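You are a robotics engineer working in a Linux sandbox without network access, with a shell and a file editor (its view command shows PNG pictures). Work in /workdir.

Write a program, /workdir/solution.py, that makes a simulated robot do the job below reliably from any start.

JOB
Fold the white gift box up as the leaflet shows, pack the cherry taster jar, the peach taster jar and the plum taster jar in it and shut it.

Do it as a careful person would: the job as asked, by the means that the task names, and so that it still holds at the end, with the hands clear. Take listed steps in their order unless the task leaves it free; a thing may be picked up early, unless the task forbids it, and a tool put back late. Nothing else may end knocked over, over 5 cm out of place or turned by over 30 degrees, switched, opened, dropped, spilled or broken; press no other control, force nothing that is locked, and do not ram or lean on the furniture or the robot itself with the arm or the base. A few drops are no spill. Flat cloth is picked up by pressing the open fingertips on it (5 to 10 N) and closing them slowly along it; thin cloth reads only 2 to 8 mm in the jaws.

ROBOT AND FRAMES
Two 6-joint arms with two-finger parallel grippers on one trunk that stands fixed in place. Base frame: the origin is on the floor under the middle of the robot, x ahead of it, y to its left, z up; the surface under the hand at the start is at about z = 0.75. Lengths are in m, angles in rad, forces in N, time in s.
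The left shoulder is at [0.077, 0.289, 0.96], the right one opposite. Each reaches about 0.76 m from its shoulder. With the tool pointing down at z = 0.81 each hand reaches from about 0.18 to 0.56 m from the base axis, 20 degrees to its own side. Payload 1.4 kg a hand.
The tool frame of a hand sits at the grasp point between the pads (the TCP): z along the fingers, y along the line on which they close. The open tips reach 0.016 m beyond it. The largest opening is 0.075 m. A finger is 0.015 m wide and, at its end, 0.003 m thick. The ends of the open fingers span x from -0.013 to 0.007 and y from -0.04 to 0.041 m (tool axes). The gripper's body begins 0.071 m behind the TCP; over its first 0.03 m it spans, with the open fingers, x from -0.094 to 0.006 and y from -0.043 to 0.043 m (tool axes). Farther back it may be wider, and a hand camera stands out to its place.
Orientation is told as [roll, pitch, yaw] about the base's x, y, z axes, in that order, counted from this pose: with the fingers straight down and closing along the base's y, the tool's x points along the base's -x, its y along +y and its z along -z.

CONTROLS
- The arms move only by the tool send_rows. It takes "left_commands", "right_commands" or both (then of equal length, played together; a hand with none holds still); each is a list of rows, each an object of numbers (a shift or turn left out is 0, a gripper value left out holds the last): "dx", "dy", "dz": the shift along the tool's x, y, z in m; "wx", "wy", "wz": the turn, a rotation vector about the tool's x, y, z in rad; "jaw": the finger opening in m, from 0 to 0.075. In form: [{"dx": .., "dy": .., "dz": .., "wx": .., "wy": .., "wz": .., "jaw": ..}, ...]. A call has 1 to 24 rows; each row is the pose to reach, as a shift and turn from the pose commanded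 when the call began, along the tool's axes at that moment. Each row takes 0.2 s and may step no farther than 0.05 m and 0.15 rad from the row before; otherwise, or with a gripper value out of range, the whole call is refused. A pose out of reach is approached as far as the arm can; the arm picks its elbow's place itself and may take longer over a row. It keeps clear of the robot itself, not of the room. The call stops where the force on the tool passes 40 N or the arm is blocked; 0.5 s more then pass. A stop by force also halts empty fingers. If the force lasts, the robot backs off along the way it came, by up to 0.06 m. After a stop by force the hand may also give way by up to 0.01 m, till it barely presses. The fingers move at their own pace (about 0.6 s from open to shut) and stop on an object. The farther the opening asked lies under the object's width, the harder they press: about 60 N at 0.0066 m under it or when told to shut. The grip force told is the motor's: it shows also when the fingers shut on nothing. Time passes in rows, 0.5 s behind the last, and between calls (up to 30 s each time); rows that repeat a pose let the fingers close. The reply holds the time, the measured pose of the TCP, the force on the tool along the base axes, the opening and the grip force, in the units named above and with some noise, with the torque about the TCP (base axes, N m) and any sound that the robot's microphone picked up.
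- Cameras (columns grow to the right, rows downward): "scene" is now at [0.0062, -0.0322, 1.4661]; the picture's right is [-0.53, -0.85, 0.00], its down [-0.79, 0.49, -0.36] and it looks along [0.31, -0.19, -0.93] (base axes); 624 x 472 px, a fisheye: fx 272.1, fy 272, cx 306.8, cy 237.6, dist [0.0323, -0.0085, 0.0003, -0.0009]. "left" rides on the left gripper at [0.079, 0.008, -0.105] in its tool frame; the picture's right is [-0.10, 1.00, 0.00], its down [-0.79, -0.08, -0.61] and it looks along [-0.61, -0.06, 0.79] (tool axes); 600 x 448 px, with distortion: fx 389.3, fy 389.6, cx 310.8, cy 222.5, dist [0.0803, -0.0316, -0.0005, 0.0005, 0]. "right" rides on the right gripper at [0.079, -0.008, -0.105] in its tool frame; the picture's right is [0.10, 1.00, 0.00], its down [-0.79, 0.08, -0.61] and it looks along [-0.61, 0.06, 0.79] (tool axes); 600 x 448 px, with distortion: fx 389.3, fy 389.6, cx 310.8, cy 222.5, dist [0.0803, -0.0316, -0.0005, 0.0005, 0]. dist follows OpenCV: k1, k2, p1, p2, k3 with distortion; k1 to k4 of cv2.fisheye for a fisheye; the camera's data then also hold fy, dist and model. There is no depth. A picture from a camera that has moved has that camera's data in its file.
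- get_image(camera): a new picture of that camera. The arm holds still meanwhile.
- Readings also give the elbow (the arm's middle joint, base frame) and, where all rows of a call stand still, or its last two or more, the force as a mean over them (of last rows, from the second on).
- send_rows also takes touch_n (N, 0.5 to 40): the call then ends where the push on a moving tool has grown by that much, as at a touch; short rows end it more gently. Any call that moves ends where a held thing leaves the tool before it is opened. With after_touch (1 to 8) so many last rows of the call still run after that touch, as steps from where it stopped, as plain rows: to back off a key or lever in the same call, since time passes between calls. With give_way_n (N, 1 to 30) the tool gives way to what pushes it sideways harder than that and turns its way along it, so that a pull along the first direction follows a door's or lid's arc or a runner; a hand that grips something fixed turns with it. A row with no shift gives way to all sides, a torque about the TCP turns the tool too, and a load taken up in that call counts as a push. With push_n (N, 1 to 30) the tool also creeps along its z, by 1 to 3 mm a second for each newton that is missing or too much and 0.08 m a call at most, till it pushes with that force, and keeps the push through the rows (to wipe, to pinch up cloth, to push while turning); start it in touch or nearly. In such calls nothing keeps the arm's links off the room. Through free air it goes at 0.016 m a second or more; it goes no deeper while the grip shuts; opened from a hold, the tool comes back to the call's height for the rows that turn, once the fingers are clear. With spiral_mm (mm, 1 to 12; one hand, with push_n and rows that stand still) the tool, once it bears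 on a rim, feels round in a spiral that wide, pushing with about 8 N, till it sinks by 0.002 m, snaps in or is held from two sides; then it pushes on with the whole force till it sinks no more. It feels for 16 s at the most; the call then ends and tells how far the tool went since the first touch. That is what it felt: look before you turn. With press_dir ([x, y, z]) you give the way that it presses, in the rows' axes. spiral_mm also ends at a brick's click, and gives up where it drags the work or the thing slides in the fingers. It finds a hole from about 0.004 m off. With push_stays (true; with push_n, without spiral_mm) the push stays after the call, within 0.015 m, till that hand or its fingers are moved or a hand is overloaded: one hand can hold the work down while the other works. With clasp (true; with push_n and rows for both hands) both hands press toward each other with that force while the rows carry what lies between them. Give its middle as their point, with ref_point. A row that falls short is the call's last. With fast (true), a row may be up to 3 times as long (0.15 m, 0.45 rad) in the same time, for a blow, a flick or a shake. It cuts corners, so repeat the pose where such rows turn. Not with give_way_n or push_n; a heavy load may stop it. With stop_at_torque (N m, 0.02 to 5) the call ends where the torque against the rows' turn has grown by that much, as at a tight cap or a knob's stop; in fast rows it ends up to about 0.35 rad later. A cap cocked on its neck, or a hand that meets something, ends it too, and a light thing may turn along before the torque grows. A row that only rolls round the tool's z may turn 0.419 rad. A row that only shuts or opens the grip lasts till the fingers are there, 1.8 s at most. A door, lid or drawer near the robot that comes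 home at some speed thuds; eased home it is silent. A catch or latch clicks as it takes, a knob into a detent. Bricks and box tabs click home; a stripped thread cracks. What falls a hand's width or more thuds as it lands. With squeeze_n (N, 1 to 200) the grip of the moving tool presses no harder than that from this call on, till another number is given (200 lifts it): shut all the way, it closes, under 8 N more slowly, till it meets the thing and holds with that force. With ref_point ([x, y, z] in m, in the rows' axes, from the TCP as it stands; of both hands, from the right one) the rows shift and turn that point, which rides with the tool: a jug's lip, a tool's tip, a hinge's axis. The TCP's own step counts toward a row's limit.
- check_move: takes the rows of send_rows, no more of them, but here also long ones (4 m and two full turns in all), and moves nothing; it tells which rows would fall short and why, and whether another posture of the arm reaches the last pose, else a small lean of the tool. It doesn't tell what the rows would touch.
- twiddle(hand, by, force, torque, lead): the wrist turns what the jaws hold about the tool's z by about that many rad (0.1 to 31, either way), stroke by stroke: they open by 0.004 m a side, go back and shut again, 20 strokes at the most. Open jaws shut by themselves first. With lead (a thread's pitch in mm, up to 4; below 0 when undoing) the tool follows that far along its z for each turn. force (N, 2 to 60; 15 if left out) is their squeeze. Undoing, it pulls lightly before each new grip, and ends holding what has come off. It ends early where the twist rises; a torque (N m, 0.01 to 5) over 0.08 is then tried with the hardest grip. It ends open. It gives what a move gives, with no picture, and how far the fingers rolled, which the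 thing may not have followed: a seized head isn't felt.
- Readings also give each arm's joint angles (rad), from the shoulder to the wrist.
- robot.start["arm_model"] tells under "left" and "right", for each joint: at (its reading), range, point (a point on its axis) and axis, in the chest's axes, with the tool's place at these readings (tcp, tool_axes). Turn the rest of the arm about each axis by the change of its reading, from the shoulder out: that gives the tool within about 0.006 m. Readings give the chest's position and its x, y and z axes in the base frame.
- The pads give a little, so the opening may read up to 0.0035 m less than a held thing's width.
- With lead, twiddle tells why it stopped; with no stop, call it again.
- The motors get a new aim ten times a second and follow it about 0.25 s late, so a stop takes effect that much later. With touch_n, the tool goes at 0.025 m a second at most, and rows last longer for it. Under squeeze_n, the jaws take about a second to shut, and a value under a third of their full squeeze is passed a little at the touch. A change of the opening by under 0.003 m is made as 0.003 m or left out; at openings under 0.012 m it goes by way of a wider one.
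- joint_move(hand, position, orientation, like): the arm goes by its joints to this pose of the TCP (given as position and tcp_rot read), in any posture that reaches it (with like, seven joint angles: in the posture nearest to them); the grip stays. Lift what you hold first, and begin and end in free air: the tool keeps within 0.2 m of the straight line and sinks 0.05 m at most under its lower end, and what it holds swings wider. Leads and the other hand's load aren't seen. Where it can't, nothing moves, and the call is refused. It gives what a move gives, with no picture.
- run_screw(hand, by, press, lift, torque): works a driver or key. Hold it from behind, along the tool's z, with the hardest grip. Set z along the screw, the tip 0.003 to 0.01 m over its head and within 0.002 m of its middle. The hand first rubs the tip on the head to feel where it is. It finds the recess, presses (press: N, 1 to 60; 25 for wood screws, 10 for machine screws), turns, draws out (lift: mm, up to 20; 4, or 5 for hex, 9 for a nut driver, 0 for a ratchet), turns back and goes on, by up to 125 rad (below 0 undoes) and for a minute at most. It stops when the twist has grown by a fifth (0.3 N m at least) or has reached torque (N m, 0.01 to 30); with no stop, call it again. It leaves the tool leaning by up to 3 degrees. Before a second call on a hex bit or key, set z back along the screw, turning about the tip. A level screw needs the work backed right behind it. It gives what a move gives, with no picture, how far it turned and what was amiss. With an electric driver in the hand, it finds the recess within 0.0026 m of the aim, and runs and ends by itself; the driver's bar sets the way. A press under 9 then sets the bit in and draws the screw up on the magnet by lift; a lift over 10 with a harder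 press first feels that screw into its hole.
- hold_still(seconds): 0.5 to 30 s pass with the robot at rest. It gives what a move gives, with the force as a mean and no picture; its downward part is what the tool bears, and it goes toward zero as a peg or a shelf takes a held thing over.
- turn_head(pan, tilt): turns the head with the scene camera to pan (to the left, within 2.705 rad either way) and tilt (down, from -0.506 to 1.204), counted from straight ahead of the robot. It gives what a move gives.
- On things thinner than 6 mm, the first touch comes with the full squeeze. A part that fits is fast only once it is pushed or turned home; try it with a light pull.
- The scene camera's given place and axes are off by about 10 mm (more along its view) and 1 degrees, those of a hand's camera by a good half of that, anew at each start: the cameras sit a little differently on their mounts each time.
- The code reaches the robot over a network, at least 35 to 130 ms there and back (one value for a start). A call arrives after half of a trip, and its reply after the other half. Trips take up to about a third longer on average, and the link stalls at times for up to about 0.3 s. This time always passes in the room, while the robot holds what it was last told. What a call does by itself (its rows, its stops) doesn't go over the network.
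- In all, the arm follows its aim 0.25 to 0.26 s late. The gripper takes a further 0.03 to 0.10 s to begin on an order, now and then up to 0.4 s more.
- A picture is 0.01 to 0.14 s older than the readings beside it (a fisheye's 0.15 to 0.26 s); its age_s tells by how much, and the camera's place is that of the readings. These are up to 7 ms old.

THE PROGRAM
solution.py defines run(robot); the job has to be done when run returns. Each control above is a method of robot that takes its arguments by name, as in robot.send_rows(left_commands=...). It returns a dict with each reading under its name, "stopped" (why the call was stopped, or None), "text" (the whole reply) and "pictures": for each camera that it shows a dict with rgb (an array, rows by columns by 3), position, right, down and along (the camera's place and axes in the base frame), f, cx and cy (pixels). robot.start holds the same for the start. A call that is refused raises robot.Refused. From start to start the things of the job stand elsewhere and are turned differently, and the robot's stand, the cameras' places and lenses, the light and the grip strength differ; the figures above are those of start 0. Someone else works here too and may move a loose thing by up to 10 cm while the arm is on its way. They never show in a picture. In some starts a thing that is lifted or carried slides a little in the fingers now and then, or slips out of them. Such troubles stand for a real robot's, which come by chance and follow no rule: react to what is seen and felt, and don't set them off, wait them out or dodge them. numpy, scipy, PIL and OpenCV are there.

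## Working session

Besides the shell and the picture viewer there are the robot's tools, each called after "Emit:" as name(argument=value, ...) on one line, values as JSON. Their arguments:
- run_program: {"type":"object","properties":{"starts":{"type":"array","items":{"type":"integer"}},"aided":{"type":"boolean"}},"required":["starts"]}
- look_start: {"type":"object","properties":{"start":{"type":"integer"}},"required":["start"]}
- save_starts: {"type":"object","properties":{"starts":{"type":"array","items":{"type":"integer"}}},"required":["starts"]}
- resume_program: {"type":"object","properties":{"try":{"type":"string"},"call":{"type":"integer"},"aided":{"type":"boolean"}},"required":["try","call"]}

Start 0 reads:
clock: 0.0
left_position: [0.3146, 0.1157, 0.9627]
left_tcp_rot: [0.005, -0.002, 0.0]
left_ft_force: [0.1, 0.0, -0.4]
left_ft_torque: [0.01, -0.01, -0.01]
left_finger_gap: 0.0749
left_finger_force: 0.0
left_joint angles: [0.555, 0.304, 0.0, 1.543, 1.297, 1.576, 0.555]
left_elbow: [0.1439, 0.2478, 1.2121]
right_position: [0.3462, -0.1887, 0.9624]
right_tcp_rot: [0.004, 0.005, -0.002]
right_ft_force: [-0.3, -0.3, -0.2]
right_ft_torque: [0.0, -0.01, 0.04]
right_finger_gap: 0.0749
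right_finger_force: 0.0
right_joint angles: [0.323, 0.298, 0.0, 1.552, 1.295, 1.566, 0.325]
right_elbow: [0.1523, -0.2691, 1.212]
chest position: [-0.0002, 0.0, 0.9601]
chest axes: [[1.0, -0.0004, 0.0], [0.0004, 1.0, 0.0], [0.0, 0.0, 1.0]]
head pan, tilt: [-0.553, 1.201]
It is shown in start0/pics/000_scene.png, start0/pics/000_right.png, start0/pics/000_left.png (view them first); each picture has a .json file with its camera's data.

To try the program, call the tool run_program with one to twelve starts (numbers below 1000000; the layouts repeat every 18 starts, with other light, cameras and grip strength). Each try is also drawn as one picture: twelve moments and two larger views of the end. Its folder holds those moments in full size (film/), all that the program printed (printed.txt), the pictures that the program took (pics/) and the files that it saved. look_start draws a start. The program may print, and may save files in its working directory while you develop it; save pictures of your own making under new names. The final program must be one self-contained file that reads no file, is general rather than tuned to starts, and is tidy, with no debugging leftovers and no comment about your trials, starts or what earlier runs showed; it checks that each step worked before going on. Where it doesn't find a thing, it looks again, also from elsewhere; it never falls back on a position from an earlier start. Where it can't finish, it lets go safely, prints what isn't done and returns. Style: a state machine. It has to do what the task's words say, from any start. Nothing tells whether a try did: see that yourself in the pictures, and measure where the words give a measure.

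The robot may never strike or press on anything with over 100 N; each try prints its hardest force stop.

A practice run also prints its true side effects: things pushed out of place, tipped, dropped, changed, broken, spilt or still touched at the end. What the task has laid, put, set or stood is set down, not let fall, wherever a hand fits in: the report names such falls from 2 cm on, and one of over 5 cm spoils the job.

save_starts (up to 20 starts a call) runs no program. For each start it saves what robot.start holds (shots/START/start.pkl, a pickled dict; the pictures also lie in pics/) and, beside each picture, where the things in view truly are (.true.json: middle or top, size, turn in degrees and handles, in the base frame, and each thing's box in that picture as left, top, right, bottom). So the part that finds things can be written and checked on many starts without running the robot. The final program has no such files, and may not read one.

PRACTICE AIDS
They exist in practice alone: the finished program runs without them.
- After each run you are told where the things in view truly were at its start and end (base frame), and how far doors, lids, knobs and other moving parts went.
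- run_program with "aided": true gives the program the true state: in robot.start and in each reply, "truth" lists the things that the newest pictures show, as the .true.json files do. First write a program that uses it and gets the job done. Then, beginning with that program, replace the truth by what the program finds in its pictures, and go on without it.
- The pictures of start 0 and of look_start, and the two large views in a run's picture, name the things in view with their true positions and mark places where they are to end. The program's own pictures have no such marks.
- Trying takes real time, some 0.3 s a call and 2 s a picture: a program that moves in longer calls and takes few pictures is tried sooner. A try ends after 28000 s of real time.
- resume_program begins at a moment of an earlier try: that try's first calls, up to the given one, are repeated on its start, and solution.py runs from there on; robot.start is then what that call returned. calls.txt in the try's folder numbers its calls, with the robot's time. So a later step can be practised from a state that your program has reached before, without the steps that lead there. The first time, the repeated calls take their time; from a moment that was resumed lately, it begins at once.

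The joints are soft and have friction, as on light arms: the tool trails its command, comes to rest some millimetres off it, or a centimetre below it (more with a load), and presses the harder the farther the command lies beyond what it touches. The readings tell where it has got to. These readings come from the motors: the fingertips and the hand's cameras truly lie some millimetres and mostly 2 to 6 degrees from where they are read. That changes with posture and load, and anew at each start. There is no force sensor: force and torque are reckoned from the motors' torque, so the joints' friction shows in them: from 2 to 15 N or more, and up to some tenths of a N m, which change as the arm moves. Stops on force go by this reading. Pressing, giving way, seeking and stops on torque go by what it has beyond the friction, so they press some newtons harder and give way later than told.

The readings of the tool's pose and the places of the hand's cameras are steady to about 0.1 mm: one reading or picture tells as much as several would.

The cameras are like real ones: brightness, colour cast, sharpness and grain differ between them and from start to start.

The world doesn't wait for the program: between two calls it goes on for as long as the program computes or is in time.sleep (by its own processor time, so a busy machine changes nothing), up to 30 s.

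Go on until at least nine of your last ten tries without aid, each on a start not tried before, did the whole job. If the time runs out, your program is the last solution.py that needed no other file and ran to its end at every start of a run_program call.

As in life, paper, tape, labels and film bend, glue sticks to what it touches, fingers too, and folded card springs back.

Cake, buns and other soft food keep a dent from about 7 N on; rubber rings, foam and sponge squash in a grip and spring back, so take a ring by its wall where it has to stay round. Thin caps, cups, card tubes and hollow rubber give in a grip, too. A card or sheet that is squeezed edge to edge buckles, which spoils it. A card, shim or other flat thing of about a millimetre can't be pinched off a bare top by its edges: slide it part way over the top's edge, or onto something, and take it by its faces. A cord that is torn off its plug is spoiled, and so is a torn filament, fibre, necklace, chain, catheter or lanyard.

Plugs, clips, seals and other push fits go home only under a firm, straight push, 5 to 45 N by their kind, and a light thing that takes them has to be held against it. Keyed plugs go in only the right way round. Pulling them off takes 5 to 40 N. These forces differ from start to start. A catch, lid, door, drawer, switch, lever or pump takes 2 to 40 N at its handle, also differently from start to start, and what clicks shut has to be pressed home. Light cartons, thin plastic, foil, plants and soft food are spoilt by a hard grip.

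```bash
cd /workdir; ls -laR . | head -60; nproc; free -g; python3 -V
```

```text
.:
total 16
drwxr-xr-x  4 agent agent 4096 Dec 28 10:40 .
drwxr-xr-x 22 root  root  4096 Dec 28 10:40 ..
drwxr-xr-x  2 agent agent 4096 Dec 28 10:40 pics
drwxr-xr-x  3 agent agent 4096 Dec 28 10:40 start0

./pics:
total 8
drwxr-xr-x 2 agent agent 4096 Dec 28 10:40 .
drwxr-xr-x 4 agent agent 4096 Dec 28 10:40 ..

./start0:
total 12
drwxr-xr-x 3 agent agent 4096 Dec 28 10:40 .
drwxr-xr-x 4 agent agent 4096 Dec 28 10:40 ..
drwxr-xr-x 2 agent agent 4096 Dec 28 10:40 pics

./start0/pics:
total 1056
drwxr-xr-x 2 agent agent   4096 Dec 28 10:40 .
drwxr-xr-x 3 agent agent   4096 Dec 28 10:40 ..
-rw-r--r-- 1 agent agent    277 Jan  1  1970 000_left.json
-rw-r--r-- 1 agent agent 311588 Jan  1  1970 000_left.png
-rw-r--r-- 1 agent agent    276 Jan  1  1970 000_right.json
-rw-r--r-- 1 agent agent 308076 Jan  1  1970 000_right.png
-rw-r--r-- 1 agent agent    276 Jan  1  1970 000_scene.json
-rw-r--r-- 1 agent agent 432903 Jan  1  1970 000_scene.png
2
               total        used        free      shared  buff/cache   available
Mem:               3           0           3           0           0           3
Swap:              0           0           0
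Python 3.13.15
```

View /workdir/start0/pics/000_scene.png

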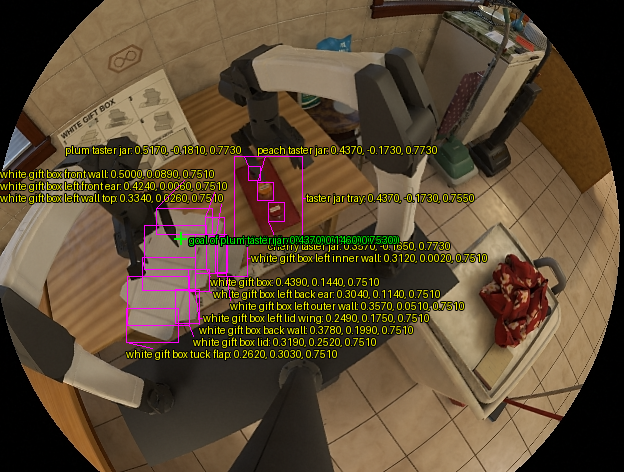

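View /workdir/start0/pics/000_right.png

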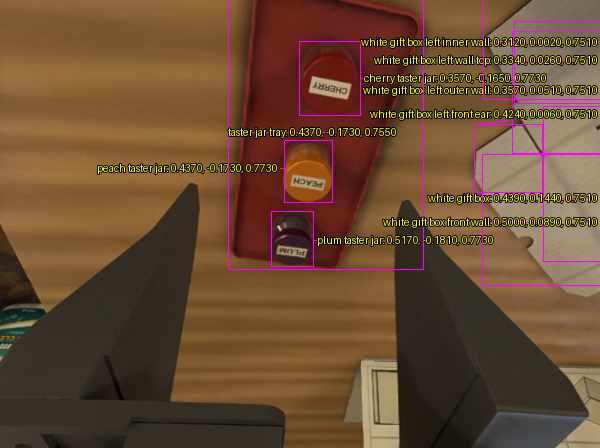

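View /workdir/start0/pics/000_left.png

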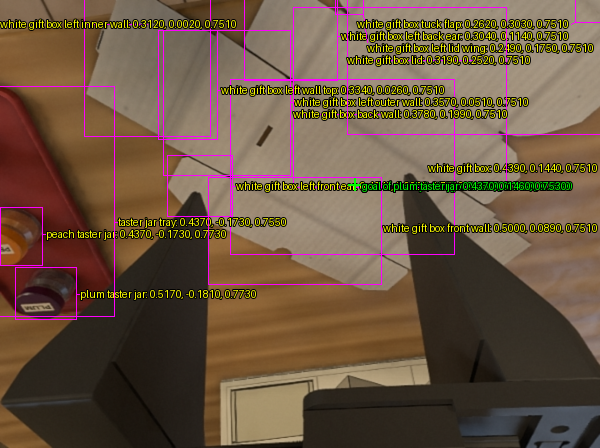

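Emit:
save_starts(starts=[0,1,2,3,4,5,6,7,8,9,10,11,12,13,14,15,16,17])

```text
shots/0: start.pkl, pics/000_scene.true.json, pics/000_right.true.json, pics/000_left.true.json
shots/1: start.pkl, pics/000_scene.true.json, pics/000_right.true.json, pics/000_left.true.json
shots/2: start.pkl, pics/000_scene.true.json, pics/000_right.true.json, pics/000_left.true.json
shots/3: start.pkl, pics/000_scene.true.json, pics/000_right.true.json, pics/000_left.true.json
shots/4: start.pkl, pics/000_scene.true.json, pics/000_right.true.json, pics/000_left.true.json
shots/5: start.pkl, pics/000_scene.true.json, pics/000_right.true.json, pics/000_left.true.json
shots/6: start.pkl, pics/000_scene.true.json, pics/000_right.true.json, pics/000_left.true.json
shots/7: start.pkl, pics/000_scene.true.json, pics/000_right.true.json, pics/000_left.true.json
shots/8: start.pkl, pics/000_scene.true.json, pics/000_right.true.json, pics/000_left.true.json
shots/9: start.pkl, pics/000_scene.true.json, pics/000_right.true.json, pics/000_left.true.json
shots/10: start.pkl, pics/000_scene.true.json, pics/000_right.true.json, pics/000_left.true.json
shots/11: start.pkl, pics/000_scene.true.json, pics/000_right.true.json, pics/000_left.true.json
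shots/12: start.pkl, pics/000_scene.true.json, pics/000_right.true.json, pics/000_left.true.json
shots/13: start.pkl, pics/000_scene.true.json, pics/000_right.true.json, pics/000_left.true.json
shots/14: start.pkl, pics/000_scene.true.json, pics/000_right.true.json, pics/000_left.true.json
shots/15: start.pkl, pics/000_scene.true.json, pics/000_right.true.json, pics/000_left.true.json
shots/16: start.pkl, pics/000_scene.true.json, pics/000_right.true.json, pics/000_left.true.json
shots/17: start.pkl, pics/000_scene.true.json, pics/000_right.true.json, pics/000_left.true.json
```

```bash
cd /workdir; cat start0/pics/*.json; ls -R shots | head -40; pip list 2>/dev/null
```

```text
{"position": [0.2353, 0.1219, 1.0674], "right": [0.0972, 0.9952, 0.0048], "down": [0.7854, -0.0797, 0.6139], "along": [0.6113, -0.056, -0.7893], "f": 389.3, "cx": 310.8, "cy": 222.5, "fy": 389.6, "dist": [0.0803, -0.0316, -0.0005, 0.0005, 0], "model": "radial", "age_s": 0.029}{"position": [0.2686, -0.1958, 1.0683], "right": [-0.096, 0.9953, 0.0036], "down": [0.7898, 0.0739, 0.609], "along": [0.6059, 0.0614, -0.7932], "f": 389.3, "cx": 310.8, "cy": 222.5, "fy": 389.6, "dist": [0.0803, -0.0316, -0.0005, 0.0005, 0], "model": "radial", "age_s": 0.046}{"position": [0.0062, -0.0322, 1.4661], "right": [-0.5254, -0.8509, 0.0], "down": [-0.7931, 0.4896, -0.3624], "along": [0.3083, -0.1904, -0.932], "f": 272.1, "cx": 306.8, "cy": 237.6, "fy": 272.0, "dist": [0.0323, -0.0085, 0.0003, -0.0009], "model": "fisheye", "age_s": 0.249}shots:
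0
1
10
11
12
13
14
15
16
17
2
3
4
5
6
7
8
9

shots/0:
pics
start.pkl

shots/0/pics:
000_left.json
000_left.png
000_left.true.json
000_right.json
000_right.png
000_right.true.json
000_scene.json
000_scene.png
000_scene.true.json

shots/1:
pics
start.pkl

shots/1/pics:
```

```bash
cd /workdir; cat shots/0/pics/000_scene.true.json; echo; python3 -c "
import pickle
s=pickle.load(open('shots/0/start.pkl','rb'))
for k,v in s.items():
    if k=='pictures':
        for c,p in v.items(): print(c,{a:(b if a!='rgb' else b.shape) for a,b in p.items()})
    else: print(k,':',v)
"; python3 -c "import cv2,scipy,numpy,PIL;print(cv2.__version__,scipy.__version__,numpy.__version__,PIL.__version__)"; python3 -c "import matplotlib"; python3 -c "import mujoco"
```

```text
{"time_s": 0.0, "things": [{"name": "white gift box", "centre": [0.439, 0.144, 0.751], "size": [0.186, 0.103, 0.003], "yaw": 48.0, "tilt": 0, "foot_top_z": [0.75, 0.753], "box": [144, 225, 206, 269]}, {"name": "cherry taster jar", "centre": [0.357, -0.165, 0.773], "size": [0.042, 0.042, 0.038], "yaw": -96.0, "tilt": 0, "foot_top_z": [0.754, 0.792], "box": [268, 202, 284, 221]}, {"name": "white gift box inside", "top": [0.437, 0.146, 0.753], "size": [0.142, 0.076], "yaw": 48.0}, {"name": "peach taster jar", "centre": [0.437, -0.173, 0.773], "size": [0.042, 0.042, 0.038], "yaw": -96.0, "tilt": 0, "foot_top_z": [0.754, 0.792], "box": [257, 182, 273, 200]}, {"name": "plum taster jar", "centre": [0.517, -0.181, 0.773], "size": [0.042, 0.042, 0.038], "yaw": -96.0, "tilt": 0, "foot_top_z": [0.754, 0.792], "box": [248, 166, 260, 180]}, {"name": "white gift box left back ear", "centre": [0.304, 0.114, 0.751], "handles": [[0.296, 0.099, 0.751]], "moves": "turns", "axis": [-0.74, 0.67, 0.0], "pivot": [0.318, 0.132, 0.751], "now": 0.0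, "shut_open": [90.0, 0.0], "box": [188, 269, 209, 291]}, {"name": "white gift box left outer wall", "centre": [0.357, 0.051, 0.751], "moves": "turns", "axis": [-0.74, 0.67, 0.0], "pivot": [0.377, 0.074, 0.751], "now": -0.0, "shut_open": [90.0, 0.0], "box": [195, 234, 226, 273]}, {"name": "white gift box left lid wing", "centre": [0.249, 0.175, 0.751], "handles": [[0.227, 0.165, 0.751]], "moves": "turns", "axis": [-0.74, 0.67, 0.0], "pivot": [0.265, 0.19, 0.751], "now": 0.0, "shut_open": [90.0, 0.0], "box": [175, 289, 199, 323]}, {"name": "taster jar tray", "centre": [0.437, -0.173, 0.755], "size": [0.12, 0.26, 0.011], "yaw": -96.0, "tilt": 0, "foot_top_z": [0.75, 0.761], "box": [234, 156, 302, 238]}, {"name": "white gift box left wall top", "centre": [0.334, 0.026, 0.751], "moves": "turns", "axis": [-0.74, 0.67, 0.0], "pivot": [0.336, 0.029, 0.751], "now": -0.0, "shut_open": [90.0, 0.0], "box": [215, 239, 227, 272]}, {"name": "white gift box back wall", "centre": [0.378, 0.199, 0.751], "moves": "turns", "axis": [0.67, 0.74, 0.0], "pivot": [0.401, 0.178, 0.751], "now": -0.0, "shut_open": [90.0, 0.0], "box": [142, 257, 195, 290]}, {"name": "white gift box left inner wall", "centre": [0.312, 0.002, 0.751], "handles": [[0.297, -0.015, 0.751]], "moves": "turns", "axis": [-0.74, 0.67, 0.0], "pivot": [0.332, 0.024, 0.751], "now": -0.0, "shut_open": [90.0, 0.0], "box": [217, 239, 247, 276]}, {"name": "white gift box lid", "centre": [0.319, 0.252, 0.751], "moves": "turns", "axis": [0.67, 0.74, 0.0], "pivot": [0.356, 0.219, 0.751], "now": -0.0, "shut_open": [90.0, 0.0], "box": [127, 276, 189, 325]}, {"name": "white gift box left front ear", "centre": [0.424, 0.006, 0.751], "handles": [[0.41, -0.004, 0.751]], "moves": "turns", "axis": [-0.74, 0.67, 0.0], "pivot": [0.441, 0.021, 0.751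], "now": -0.0, "shut_open": [90.0, 0.0], "box": [205, 217, 224, 236]}, {"name": "white gift box front wall", "centre": [0.5, 0.089, 0.751], "moves": "turns", "axis": [-0.67, -0.74, 0.0], "pivot": [0.478, 0.109, 0.751], "now": 0.0, "shut_open": [90.0, 0.0], "box": [156, 208, 212, 234]}, {"name": "white gift box tuck flap", "centre": [0.262, 0.303, 0.751], "handles": [[0.247, 0.316, 0.751]], "moves": "turns", "axis": [0.67, 0.74, 0.0], "pivot": [0.282, 0.285, 0.751], "now": -0.0, "shut_open": [90.0, 0.0], "box": [126, 308, 178, 342]}]}
stopped : None
text : clock: 0.0
left_position: [0.3146, 0.1157, 0.9627]
left_tcp_rot: [0.005, -0.002, 0.0]
left_ft_force: [0.1, 0.0, -0.4]
left_ft_torque: [0.01, -0.01, -0.01]
left_finger_gap: 0.0749
left_finger_force: 0.0
left_joint angles: [0.555, 0.304, 0.0, 1.543, 1.297, 1.576, 0.555]
left_elbow: [0.1439, 0.2478, 1.2121]
right_position: [0.3462, -0.1887, 0.9624]
right_tcp_rot: [0.004, 0.005, -0.002]
right_ft_force: [-0.3, -0.3, -0.2]
right_ft_torque: [0.0, -0.01, 0.04]
right_finger_gap: 0.0749
right_finger_force: 0.0
right_joint angles: [0.323, 0.298, 0.0, 1.552, 1.295, 1.566, 0.325]
right_elbow: [0.1523, -0.2691, 1.212]
chest position: [-0.0002, 0.0, 0.9601]
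chest axes: [[1.0, -0.0004, 0.0], [0.0004, 1.0, 0.0], [0.0, 0.0, 1.0]]
head pan, tilt: [-0.553, 1.201]
clock : 0.0
left_position : [0.3146, 0.1157, 0.9627]
left_tcp_rot : [0.005, -0.002, 0.0]
left_ft_force : [0.1, 0.0, -0.4]
left_ft_torque : [0.01, -0.01, -0.01]
left_finger_gap : 0.0749
left_finger_force : 0.0
left_joint angles : [0.555, 0.304, 0.0, 1.543, 1.297, 1.576, 0.555]
left_elbow : [0.1439, 0.2478, 1.2121]
right_position : [0.3462, -0.1887, 0.9624]
right_tcp_rot : [0.004, 0.005, -0.002]
right_ft_force : [-0.3, -0.3, -0.2]
right_ft_torque : [0.0, -0.01, 0.04]
right_finger_gap : 0.0749
right_finger_force : 0.0
right_joint angles : [0.323, 0.298, 0.0, 1.552, 1.295, 1.566, 0.325]
right_elbow : [0.1523, -0.2691, 1.212]
chest position : [-0.0002, 0.0, 0.9601]
chest axes : [[1.0, -0.0004, 0.0], [0.0004, 1.0, 0.0], [0.0, 0.0, 1.0]]
head pan, tilt : [-0.553, 1.201]
scene {'position': array([ 0.0062, -0.0322,  1.4661]), 'right': array([-0.5254, -0.8509,  0.    ]), 'down': array([-0.7931,  0.4896, -0.3624]), 'along': array([ 0.3083, -0.1904, -0.932 ]), 'f': 272.1, 'cx': 306.8, 'cy': 237.6, 'fy': 272.0, 'dist': array([ 0.0323, -0.0085,  0.0003, -0.0009]), 'model': 'fisheye', 'age_s': 0.249, 'rgb': (472, 624, 3)}
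right {'position': array([ 0.2686, -0.1958,  1.0683]), 'right': array([-0.096 ,  0.9953,  0.0036]), 'down': array([0.7898, 0.0739, 0.609 ]), 'along': array([ 0.6059,  0.0614, -0.7932]), 'f': 389.3, 'cx': 310.8, 'cy': 222.5, 'fy': 389.6, 'dist': array([ 0.0803, -0.0316, -0.0005,  0.0005,  0.    ]), 'model': 'radial', 'age_s': 0.046, 'rgb': (448, 600, 3)}
left {'position': array([0.2353, 0.1219, 1.0674]), 'right': array([0.0972, 0.9952, 0.0048]), 'down': array([ 0.7854, -0.0797,  0.6139]), 'along': array([ 0.6113, -0.056 , -0.7893]), 'f': 389.3, 'cx': 310.8, 'cy': 222.5, 'fy': 389.6, 'dist': array([ 0.0803, -0.0316, -0.0005,  0.0005,  0.    ]), 'model': 'radial', 'age_s': 0.029, 'rgb': (448, 600, 3)}
arm_model : {'left': {'at': [0.55501, 0.30299, 0.0, 1.54305, 1.29626, 1.57551, 0.55536], 'range': [[-2.58309, 3.01942], [-1.53589, 2.05949], [0.0, 0.0], [0.03491, 3.05433], [-1.53589, 1.53589], [0.03491, 3.10669], [-2.05949, 2.05949]], 'point': [[0.06, 0.3, -0.0409], [0.077, 0.2894, 0.0], [0.077, 0.2894, 0.0], [0.1439, 0.2479, 0.252], [0.3582, 0.1151, 0.2431], [0.3917, 0.0943, 0.1691], [0.3582, 0.1153, 0.1338]], 'axis': [[0.0, 0.0, -1.0], [0.527, 0.8499, 0.0], [0.0, 0.0, 0.0], [0.527, 0.8499, 0.0], [0.527, 0.8499, 0.0], [0.8499, -0.527, -0.0007], [-0.002, -0.0044, 1.0]], 'slides': [False, False, False, False, False, False, False], 'tcp': [0.3145, 0.1159, 0.0028], 'tool_axes': [[-1.0, -0.0003, -0.002], [-0.0003, 1.0, 0.0044], [0.002, 0.0044, -1.0]]}, 'right': {'at': [0.32254, 0.29758, 0.0, 1.5523, 1.29538, 1.56643, 0.32428], 'range': [[-2.58309, 3.01942], [-1.53589, 2.05949], [0.0, 0.0], [0.03491, 3.05433], [-1.53589, 1.53589], [0.03491, 3.10669], [-2.05949, 2.05949]], 'point': [[0.06, -0.3, -0.0409], [0.079, -0.2936, 0.0], [0.079, -0.2936, 0.0], [0.1524, -0.2691, 0.2524], [0.3914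, -0.1892, 0.2426], [0.4286, -0.1768, 0.1684], [0.391, -0.1892, 0.1333]], 'axis': [[0.0, 0.0, 1.0], [-0.3171, 0.9484, 0.0], [0.0, 0.0, 0.0], [-0.3171, 0.9484, 0.0], [-0.3171, 0.9484, 0.0], [-0.9484, -0.317, 0.0037], [-0.0049, 0.003, -1.0]], 'slides': [False, False, False, False, False, False, False], 'tcp': [0.3464, -0.1887, 0.0025], 'tool_axes': [[-1.0, 0.0016, 0.0049], [0.0016, 1.0, 0.003], [-0.0049, 0.003, -1.0]]}}
4.12.0 1.16.1 2.3.5 12.3.0Traceback (most recent call last):
  File "<string>", line 1, in <module>
    import matplotlib
ModuleNotFoundError: No module named 'matplotlib'
```

View /workdir/shots/0/pics/000_scene.png

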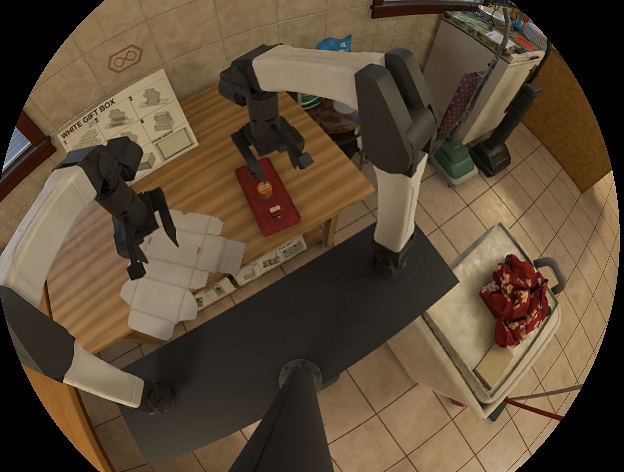

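```bash
cd /workdir; python3 -c "import mujoco; print(mujoco.__version__)"; python3 -c "
import importlib.metadata as m
print([(d.name,d.version) for d in m.distributions()])"; which gcc g++ cc
mkdir -p view tools; python3 -c "
import json,glob
for s in range(18):
    T={}
    for c in ['scene','left','right']:
        for t in json.load(open(f'shots/{s}/pics/000_{c}.true.json'))['things']: T[t['name']]=t
    b=T['white gift box']; tr=T['taster jar tray']
    print(s,b['centre'],b['size'],b['yaw'],T['white gift box inside']['size'],'| tray',tr['centre'],tr['size'],tr['yaw'],[ (n.split()[0],t['centre'][:2],t['size']) for n,t in T.items() if n.endswith('jar')], [n for n in T if 'gift' not in n and 'jar' not in n])
"
python3 -c "
from PIL import Image
for k in range(3):
    im=Image.new('RGB',(624*3,472*2))
    for i in range(6):
        im.paste(Image.open(f'shots/{k*6+i}/pics/000_scene.png'),(624*(i%3),472*(i//3)))
    im.save(f'view/scenes{k}.png')
"
```

```text
3.10.0
[('opencv-python-headless', '4.12.0.88'), ('PyOpenGL', '3.1.10'), ('scipy', '1.16.1'), ('pillow', '12.3.0'), ('fsspec', '2024.12.0'), ('numpy', '2.3.5'), ('absl-py', '2.2.2'), ('glfw', '2.10.0'), ('mujoco', '3.10.0'), ('etils', '1.12.0'), ('typing_extensions', '4.15.0'), ('importlib_resources', '6.4.4'), ('zipp', '3.21.0')]
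0 [0.439, 0.144, 0.751] [0.186, 0.103, 0.003] 48.0 [0.142, 0.076] | tray [0.437, -0.173, 0.755] [0.12, 0.26, 0.011] -96.0 [('cherry', [0.357, -0.165], [0.042, 0.042, 0.038]), ('peach', [0.437, -0.173], [0.042, 0.042, 0.038]), ('plum', [0.517, -0.181], [0.042, 0.042, 0.038])] []
1 [0.388, 0.21, 0.751] [0.186, 0.103, 0.003] -102.0 [0.142, 0.076] | tray [0.359, -0.202, 0.755] [0.12, 0.26, 0.011] 51.0 [('cherry', [0.422, -0.252], [0.042, 0.042, 0.038]), ('peach', [0.359, -0.202], [0.042, 0.042, 0.038]), ('plum', [0.297, -0.152], [0.042, 0.042, 0.038])] []which: no gcc in (/usr/local/sbin:/usr/local/bin:/usr/sbin:/usr/bin:/sbin:/bin)
which: no g++ in (/usr/local/sbin:/usr/local/bin:/usr/sbin:/usr/bin:/sbin:/bin)
which: no cc in (/usr/local/sbin:/usr/local/bin:/usr/sbin:/usr/bin:/sbin:/bin)
Traceback (most recent call last):
  File "<string>", line 7, in <module>
    b=T['white gift box']; tr=T['taster jar tray']
                              ~^^^^^^^^^^^^^^^^^^^
KeyError: 'taster jar tray'
```

View /workdir/view/scenes0.png

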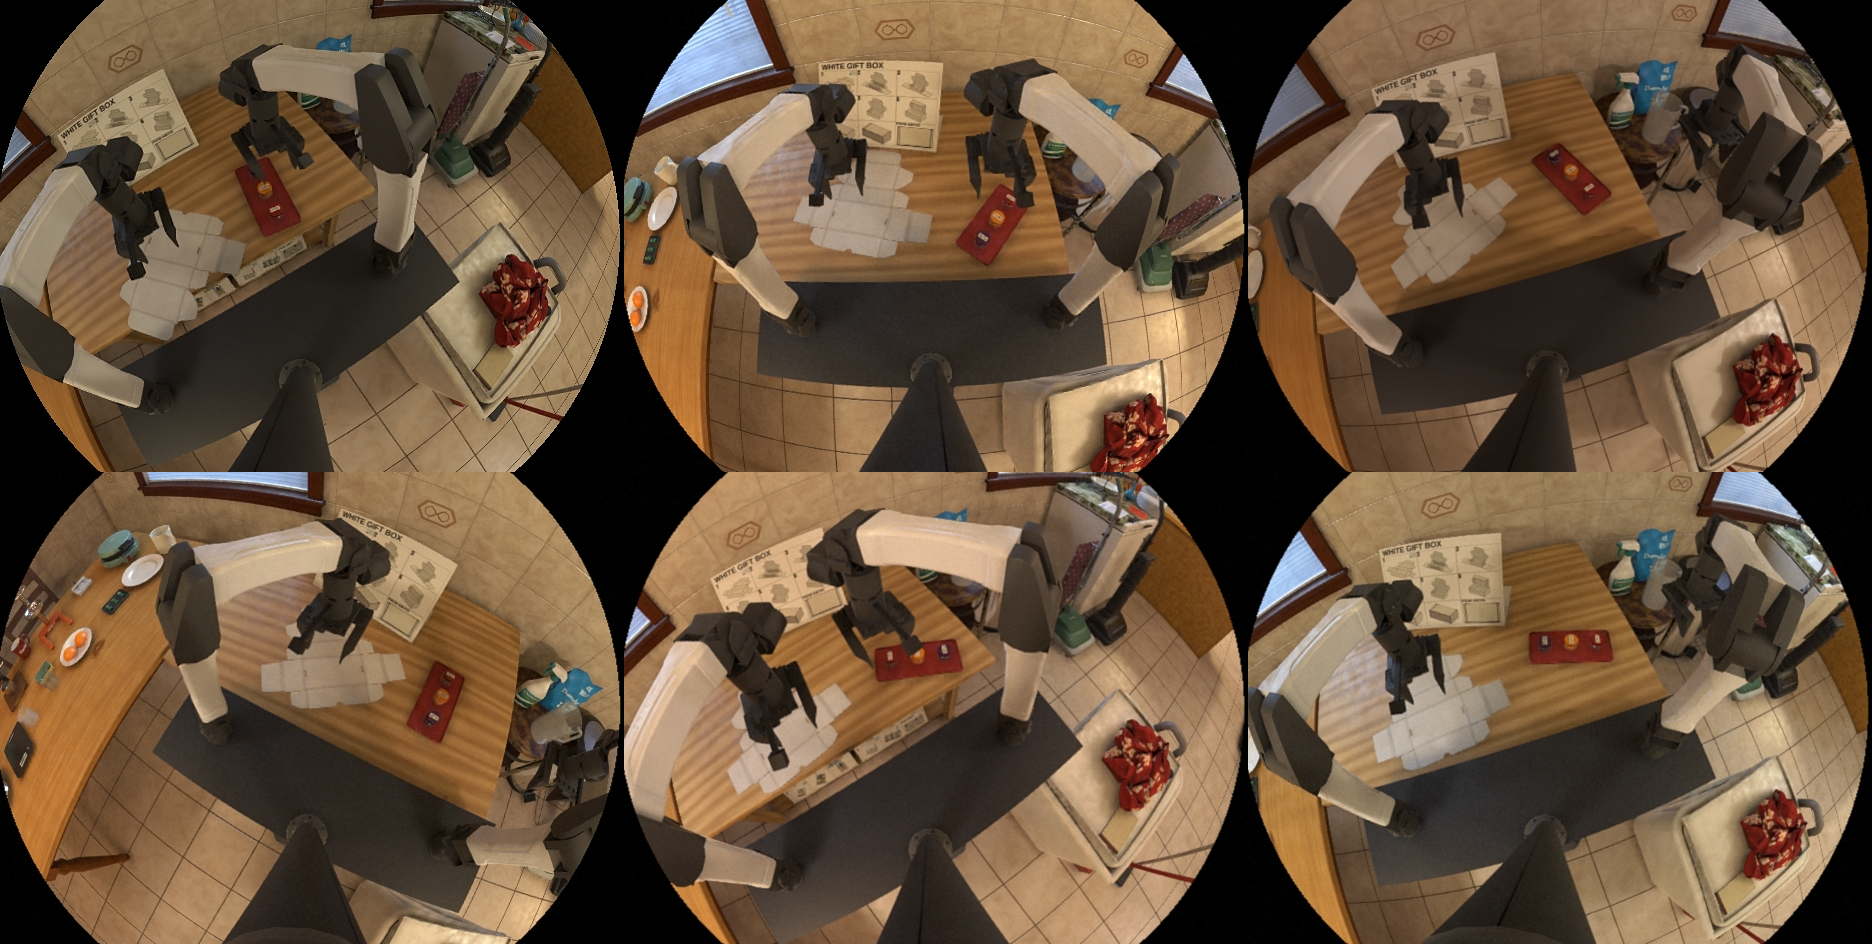

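```bash
cd /workdir; python3 -c "
import json,glob,pickle
for s in range(18):
    T={}
    for c in ['scene','left','right']:
        for t in json.load(open(f'shots/{s}/pics/000_{c}.true.json'))['things']: T[t['name']]=t
    b=T['white gift box']; tr=T.get('taster jar tray',{})
    st=pickle.load(open(f'shots/{s}/start.pkl','rb'))
    print(s,b['centre'],b['size'],b['yaw'],T['white gift box inside']['size'],'| tray',tr.get('centre'),tr.get('yaw'),[ (n.split()[0],t['centre'][:2],t['size'][1:]) for n,t in T.items() if n.endswith('jar')], [n for n in T if 'gift' not in n and 'jar' not in n])
    print('    ',st['left_position'],st['left_tcp_rot'],st['right_position'],st['right_tcp_rot'],st['chest position'],st['head pan, tilt'])
"
```

```text
0 [0.439, 0.144, 0.751] [0.186, 0.103, 0.003] 48.0 [0.142, 0.076] | tray [0.437, -0.173, 0.755] -96.0 [('cherry', [0.357, -0.165], [0.042, 0.038]), ('peach', [0.437, -0.173], [0.042, 0.038]), ('plum', [0.517, -0.181], [0.042, 0.038])] []
     [0.3146, 0.1157, 0.9627] [0.005, -0.002, 0.0] [0.3462, -0.1887, 0.9624] [0.004, 0.005, -0.002] [-0.0002, 0.0, 0.9601] [-0.553, 1.201]
1 [0.388, 0.21, 0.751] [0.186, 0.103, 0.003] -102.0 [0.142, 0.076] | tray [0.359, -0.202, 0.755] 51.0 [('cherry', [0.422, -0.252], [0.042, 0.038]), ('peach', [0.359, -0.202], [0.042, 0.038]), ('plum', [0.297, -0.152], [0.042, 0.038])] []
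     [0.3472, 0.1889, 0.9637] [0.004, 0.0, 0.0] [0.3013, -0.1436, 1.0134] [0.005, 0.0, 0.0] [0.0001, -0.0, 0.96] [-0.038, 1.201]
2 [0.389, 0.171, 0.751] [0.186, 0.103, 0.003] -64.0 [0.142, 0.076] | tray None None [('cherry', [0.385, -0.25], [0.042, 0.038]), ('peach', [0.459, -0.22], [0.042, 0.038]), ('plum', [0.533, -0.189], [0.042, 0.038])] []
     [0.3158, 0.1116, 0.9633] [-0.012, -0.007, -0.004] [0.2537, -0.4755, 1.0258] [-0.016, -0.003, -0.002] [-0.0, -0.0002, 0.9599] [-0.323, 1.201]
3 [0.393, 0.142, 0.751] [0.186, 0.103, 0.003] -56.0 [0.142, 0.076] | tray None None [('cherry', [0.543, -0.19], [0.042, 0.038]), ('peach', [0.463, -0.185], [0.042, 0.038]), ('plum', [0.383, -0.18], [0.042, 0.038])] []
     [0.3019, 0.1426, 0.9929] [-0.004, 0.005, 0.0] [0.2539, -0.4738, 0.9614] [-0.017, 0.002, -0.002] [0.0001, -0.0, 0.9601] [0.496, 1.201]
4 [0.408, 0.2, 0.751] [0.186, 0.103, 0.003] -83.0 [0.142, 0.076] | tray [0.408, -0.261, 0.755] 154.0 [('cherry', [0.442, -0.189], [0.042, 0.038]), ('peach', [0.408, -0.261], [0.042, 0.038]), ('plum', [0.373, -0.333], [0.042, 0.038])] []
     [0.2586, 0.0905, 1.0049] [0.002, -0.005, -0.002] [0.304, -0.1371, 1.0107] [0.001, 0.005, 0.002] [0.0003, -0.0001, 0.9599] [-0.6, 1.192]
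5 [0.33, 0.211, 0.751] [0.186, 0.103, 0.003] -83.0 [0.142, 0.076] | tray None None [('cherry', [0.422, -0.318], [0.042, 0.038]), ('peach', [0.443, -0.24], [0.042, 0.038]), ('plum', [0.464, -0.163], [0.042, 0.038])] []
     [0.3002, 0.1484, 0.9637] [0.002, -0.003, -0.001] [0.2577, -0.4724, 1.0071] [-0.016, -0.004, -0.002] [0.0, -0.0, 0.9599] [-0.33, 1.201]
6 [0.406, 0.162, 0.751] [0.186, 0.103, 0.003] -138.0 [0.142, 0.076] | tray [0.414, -0.293, 0.755] -104.0 [('cherry', [0.336, -0.274], [0.042, 0.038]), ('peach', [0.414, -0.293], [0.042, 0.038]), ('plum', [0.491, -0.312], [0.042, 0.038])] []
     [0.2697, 0.0444, 0.9979] [0.0, -0.006, -0.004] [0.3158, -0.2368, 0.9633] [0.005, 0.0, 0.0] [0.0, -0.0, 0.9598] [-0.555, 1.011]
7 [0.417, 0.014, 0.751] [0.186, 0.103, 0.003] -27.0 [0.142, 0.076] | tray None None [('cherry', [0.608, -0.286], [0.042, 0.038]), ('peach', [0.537, -0.249], [0.042, 0.038]), ('plum', [0.466, -0.211], [0.042, 0.038])] []
     [0.268, 0.0565, 0.9639] [-0.002, -0.007, -0.002] [0.2182, -0.5082, 0.9624] [-0.016, 0.002, -0.002] [-0.0001, -0.0001, 0.9601] [0.159, 1.201]
8 [0.363, 0.217, 0.751] [0.186, 0.103, 0.003] -66.0 [0.142, 0.076] | tray None None [('cherry', [0.473, -0.068], [0.042, 0.038]), ('peach', [0.524, -0.129], [0.042, 0.038]), ('plum', [0.575, -0.191], [0.042, 0.038])] []
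     [0.2997, 0.1412, 1.0031] [0.005, 0.019, -0.002] [0.2759, -0.4425, 0.9599] [-0.008, 0.008, 0.0] [0.0002, 0.0001, 0.9599] [-0.178, 0.773]
9 [0.397, 0.162, 0.751] [0.186, 0.103, 0.003] -102.0 [0.142, 0.076] | tray None None [('cherry', [0.484, -0.069], [0.042, 0.038]), ('peach', [0.549, -0.116], [0.042, 0.038]), ('plum', [0.614, -0.162], [0.042, 0.038])] []
     [0.3033, 0.1405, 0.9629] [-0.002, 0.002, 0.002] [0.271, -0.4547, 0.9615] [-0.012, -0.002, -0.003] [-0.0001, -0.0001, 0.96] [0.127, 1.089]
10 [0.359, 0.254, 0.751] [0.186, 0.103, 0.003] -78.0 [0.142, 0.076] | tray None None [('cherry', [0.501, -0.021], [0.042, 0.038]), ('peach', [0.513, -0.1], [0.042, 0.038]), ('plum', [0.525, -0.179], [0.042, 0.038])] []
     [0.3384, 0.2022, 0.9611] [-0.007, 0.005, 0.0] [0.2865, -0.4246, 0.9608] [-0.01, -0.002, -0.003] [0.0, 0.0001, 0.96] [0.108, 1.201]
11 [0.34, 0.17, 0.751] [0.186, 0.103, 0.003] -64.0 [0.142, 0.076] | tray [0.423, -0.134, 0.755] 85.0 [('cherry', [0.503, -0.14], [0.042, 0.038]), ('peach', [0.423, -0.134], [0.042, 0.038]), ('plum', [0.344, -0.127], [0.042, 0.038])] []
     [0.3037, 0.1363, 0.9857] [-0.005, 0.004, -0.004] [0.3021, -0.1345, 0.9618] [-0.007, 0.021, 0.002] [0.0001, 0.0, 0.9602] [0.286, 0.738]
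12 [0.473, 0.141, 0.751] [0.186, 0.103, 0.003] -50.0 [0.142, 0.076] | tray [0.385, -0.156, 0.755] -83.0 [('cherry', [0.306, -0.165], [0.042, 0.038]), ('peach', [0.385, -0.156], [0.042, 0.038]), ('plum', [0.465, -0.146], [0.042, 0.038])] []
     [0.3524, 0.1765, 0.9627] [-0.005, 0.005, -0.002] [0.2992, -0.1461, 0.9942] [0.005, 0.005, 0.002] [-0.0001, 0.0002, 0.9598] [0.499, 0.991]
13 [0.332, 0.126, 0.751] [0.186, 0.103, 0.003] -67.0 [0.142, 0.076] | tray [0.293, -0.257, 0.755] -27.0 [('cherry', [0.257, -0.329], [0.042, 0.038]), ('peach', [0.293, -0.257], [0.042, 0.038]), ('plum', [0.33, -0.186], [0.042, 0.038])] []
     [0.2684, 0.045, 1.0062] [-0.009, 0.002, -0.003] [0.3297, -0.2192, 0.9621] [0.009, -0.009, 0.0] [0.0, 0.0, 0.96] [-0.571, 1.143]
14 [0.316, 0.113, 0.751] [0.186, 0.103, 0.003] -94.0 [0.142, 0.076] | tray [0.401, -0.243, 0.755] -106.0 [('cherry', [0.324, -0.221], [0.042, 0.038]), ('peach', [0.401, -0.243], [0.042, 0.038]), ('plum', [0.478, -0.265], [0.042, 0.038])] []
     [0.2596, 0.0824, 1.0094] [-0.009, 0.002, -0.003] [0.3092, -0.2454, 1.0144] [0.006, 0.0, -0.002] [0.0001, -0.0003, 0.96] [-0.538, 1.1]
15 [0.421, 0.098, 0.751] [0.186, 0.103, 0.003] -106.0 [0.142, 0.076] | tray [0.4, -0.225, 0.755] -69.0 [('cherry', [0.325, -0.253], [0.042, 0.038]), ('peach', [0.4, -0.225], [0.042, 0.038]), ('plum', [0.475, -0.196], [0.042, 0.038])] []
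     [0.2703, 0.0472, 0.9632] [0.003, -0.003, 0.0] [0.3404, -0.199, 0.9626] [0.003, 0.003, 0.0] [0.0, -0.0002, 0.96] [-0.681, 1.201]
16 [0.325, 0.271, 0.751] [0.186, 0.103, 0.003] -96.0 [0.142, 0.076] | tray None None [('cherry', [0.452, -0.12], [0.042, 0.038]), ('peach', [0.383, -0.161], [0.042, 0.038]), ('plum', [0.315, -0.202], [0.042, 0.038])] []
     [0.3448, 0.1926, 0.962] [-0.002, 0.003, 0.002] [0.2839, -0.4296, 0.9602] [-0.014, 0.0, -0.002] [0.0001, -0.0001, 0.9601] [-0.255, 1.201]
17 [0.381, 0.237, 0.751] [0.186, 0.103, 0.003] -129.0 [0.142, 0.076] | tray [0.411, -0.145, 0.755] -104.0 [('cherry', [0.333, -0.125], [0.042, 0.038]), ('peach', [0.411, -0.145], [0.042, 0.038]), ('plum', [0.488, -0.165], [0.042, 0.038])] []
     [0.29, 0.1672, 1.0029] [0.002, -0.003, 0.0] [0.3145, -0.1129, 0.9626] [-0.002, -0.002, 0.004] [0.0001, 0.0001, 0.9599] [0.579, 0.742]
```

View /workdir/view/scenes1.png

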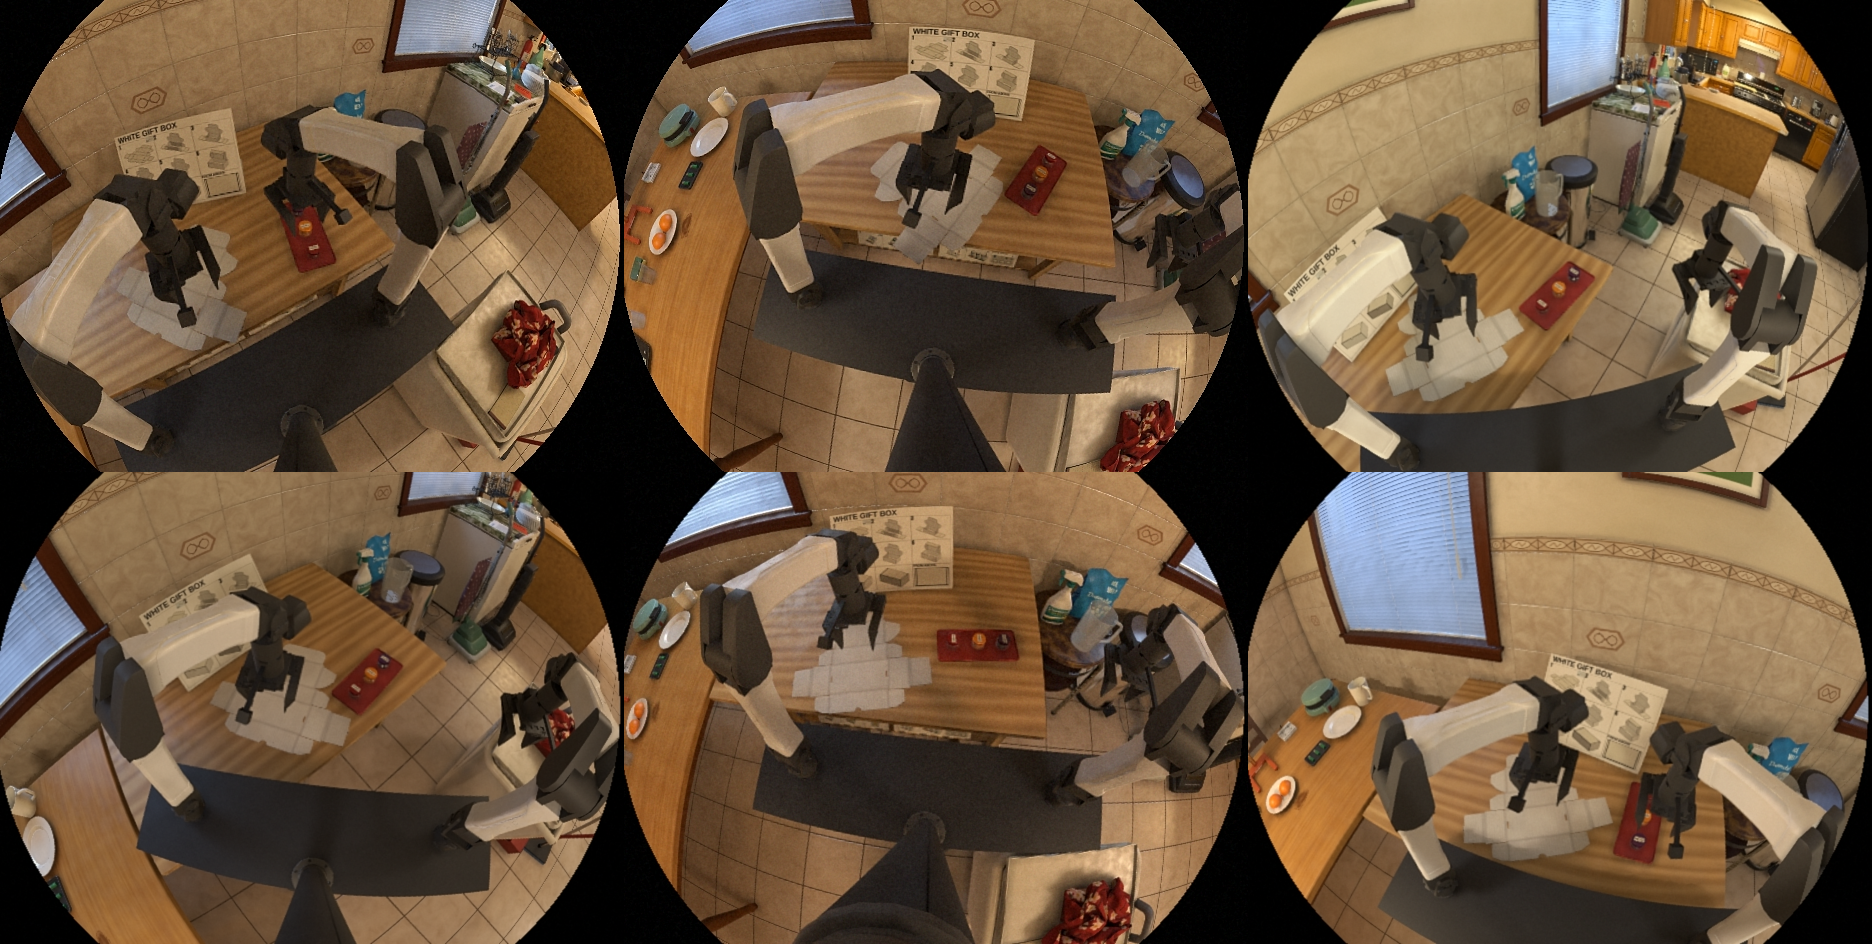

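View /workdir/view/scenes2.png

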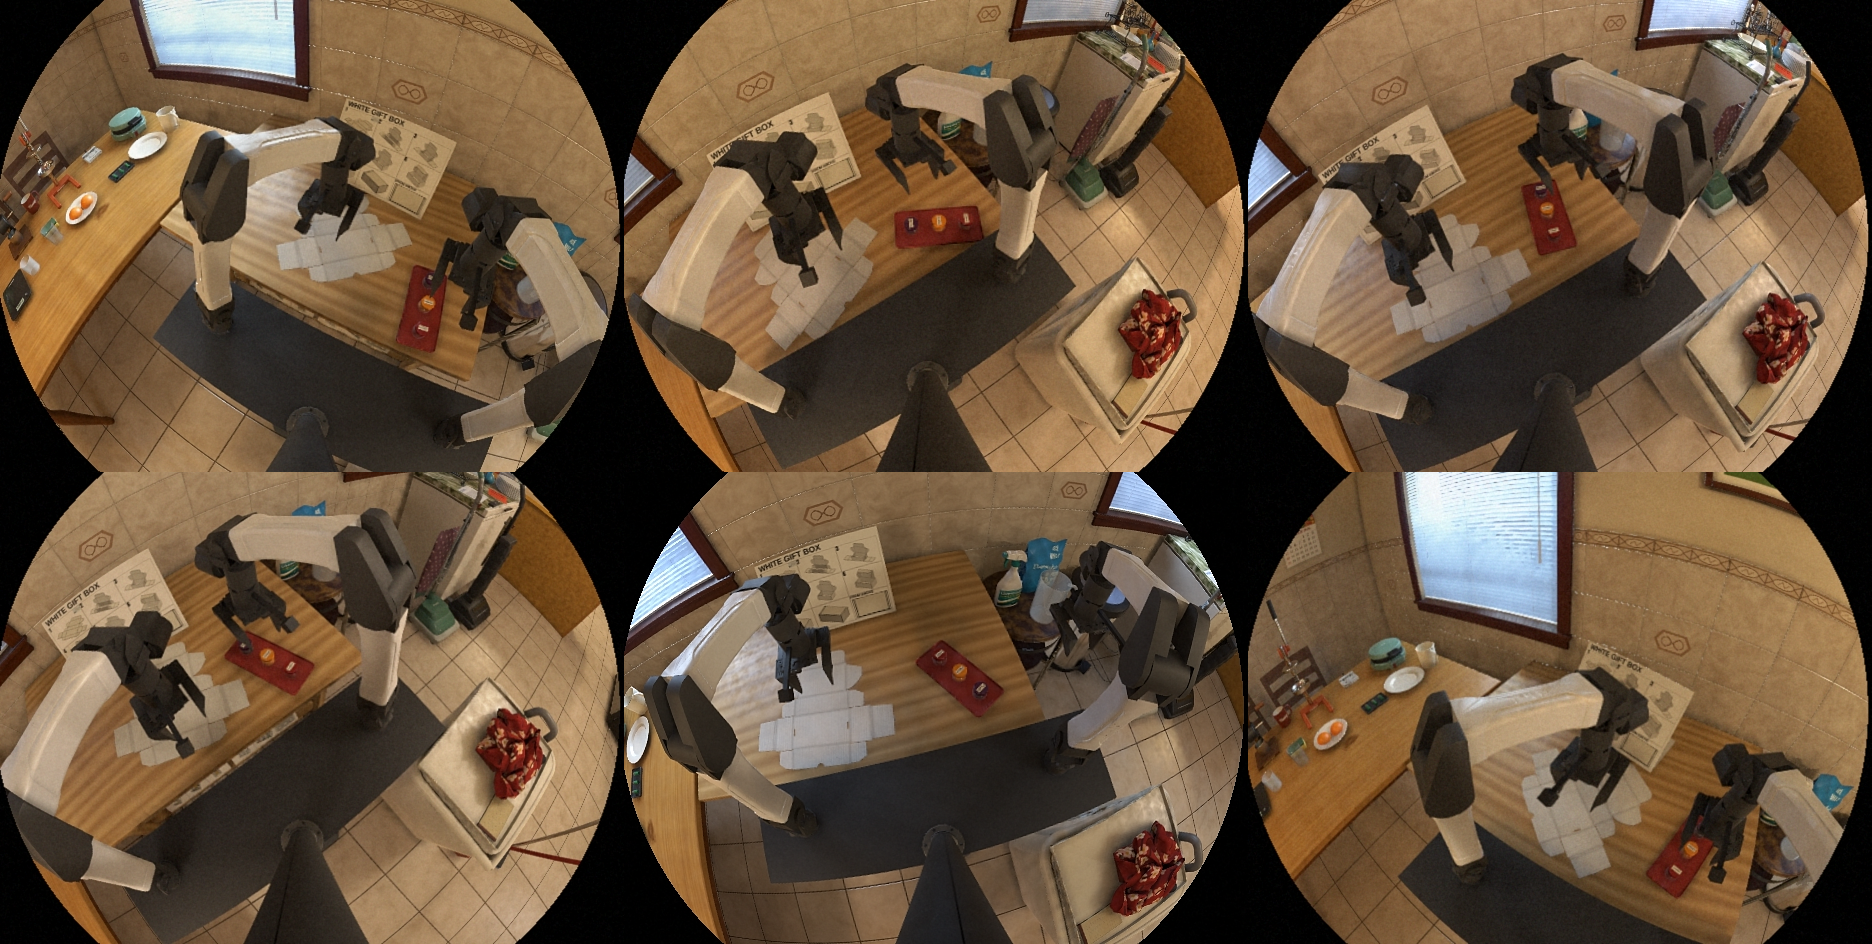

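```bash
cd /workdir; cat > solution.py <<'EOF'
import numpy as np
from scipy.spatial.transform import Rotation as Rot
def show(r):
    print(r['text']); print([k for k in r.keys()], list(r.get('pictures',{}).keys()))
def run(robot):
    show(robot.turn_head(pan=0.25, tilt=0.85))
    for hand,p,o in [('right',[0.3,-0.4,1.0],[0,0,0]),('left',[0.50,0.22,0.90],[0,-0.5,0]),('left',[0.56,0.22,0.86],[0,-0.6,0]),('left',[0.56,0.30,0.88],[0,-0.6,0]),('left',[0.56,0.14,0.88],[0,-0.6,0]),('left',[0.36,0.2,1.0],[0,0.5,0]),('left',[0.36,0.2,0.88],[0,0.4,0]),('left',[0.25,0.45,1.0],[0,0,0])]:
        try:
            show(robot.joint_move(hand=hand, position=p, orientation=o))
            r=robot.get_image(camera=hand)
        except robot.Refused as e:
            print('refused',e)
    show(robot.get_image(camera='scene'))
    show(robot.send_rows(left_commands=[{'dz':0.01,'jaw':0.0}]*3))
    show(robot.check_move(left_commands=[{'dz':0.01,'jaw':0.0},{'dx':-0.6}]))
    show(robot.hold_still(seconds=0.5))
EOF
```

```text
(no output)
```

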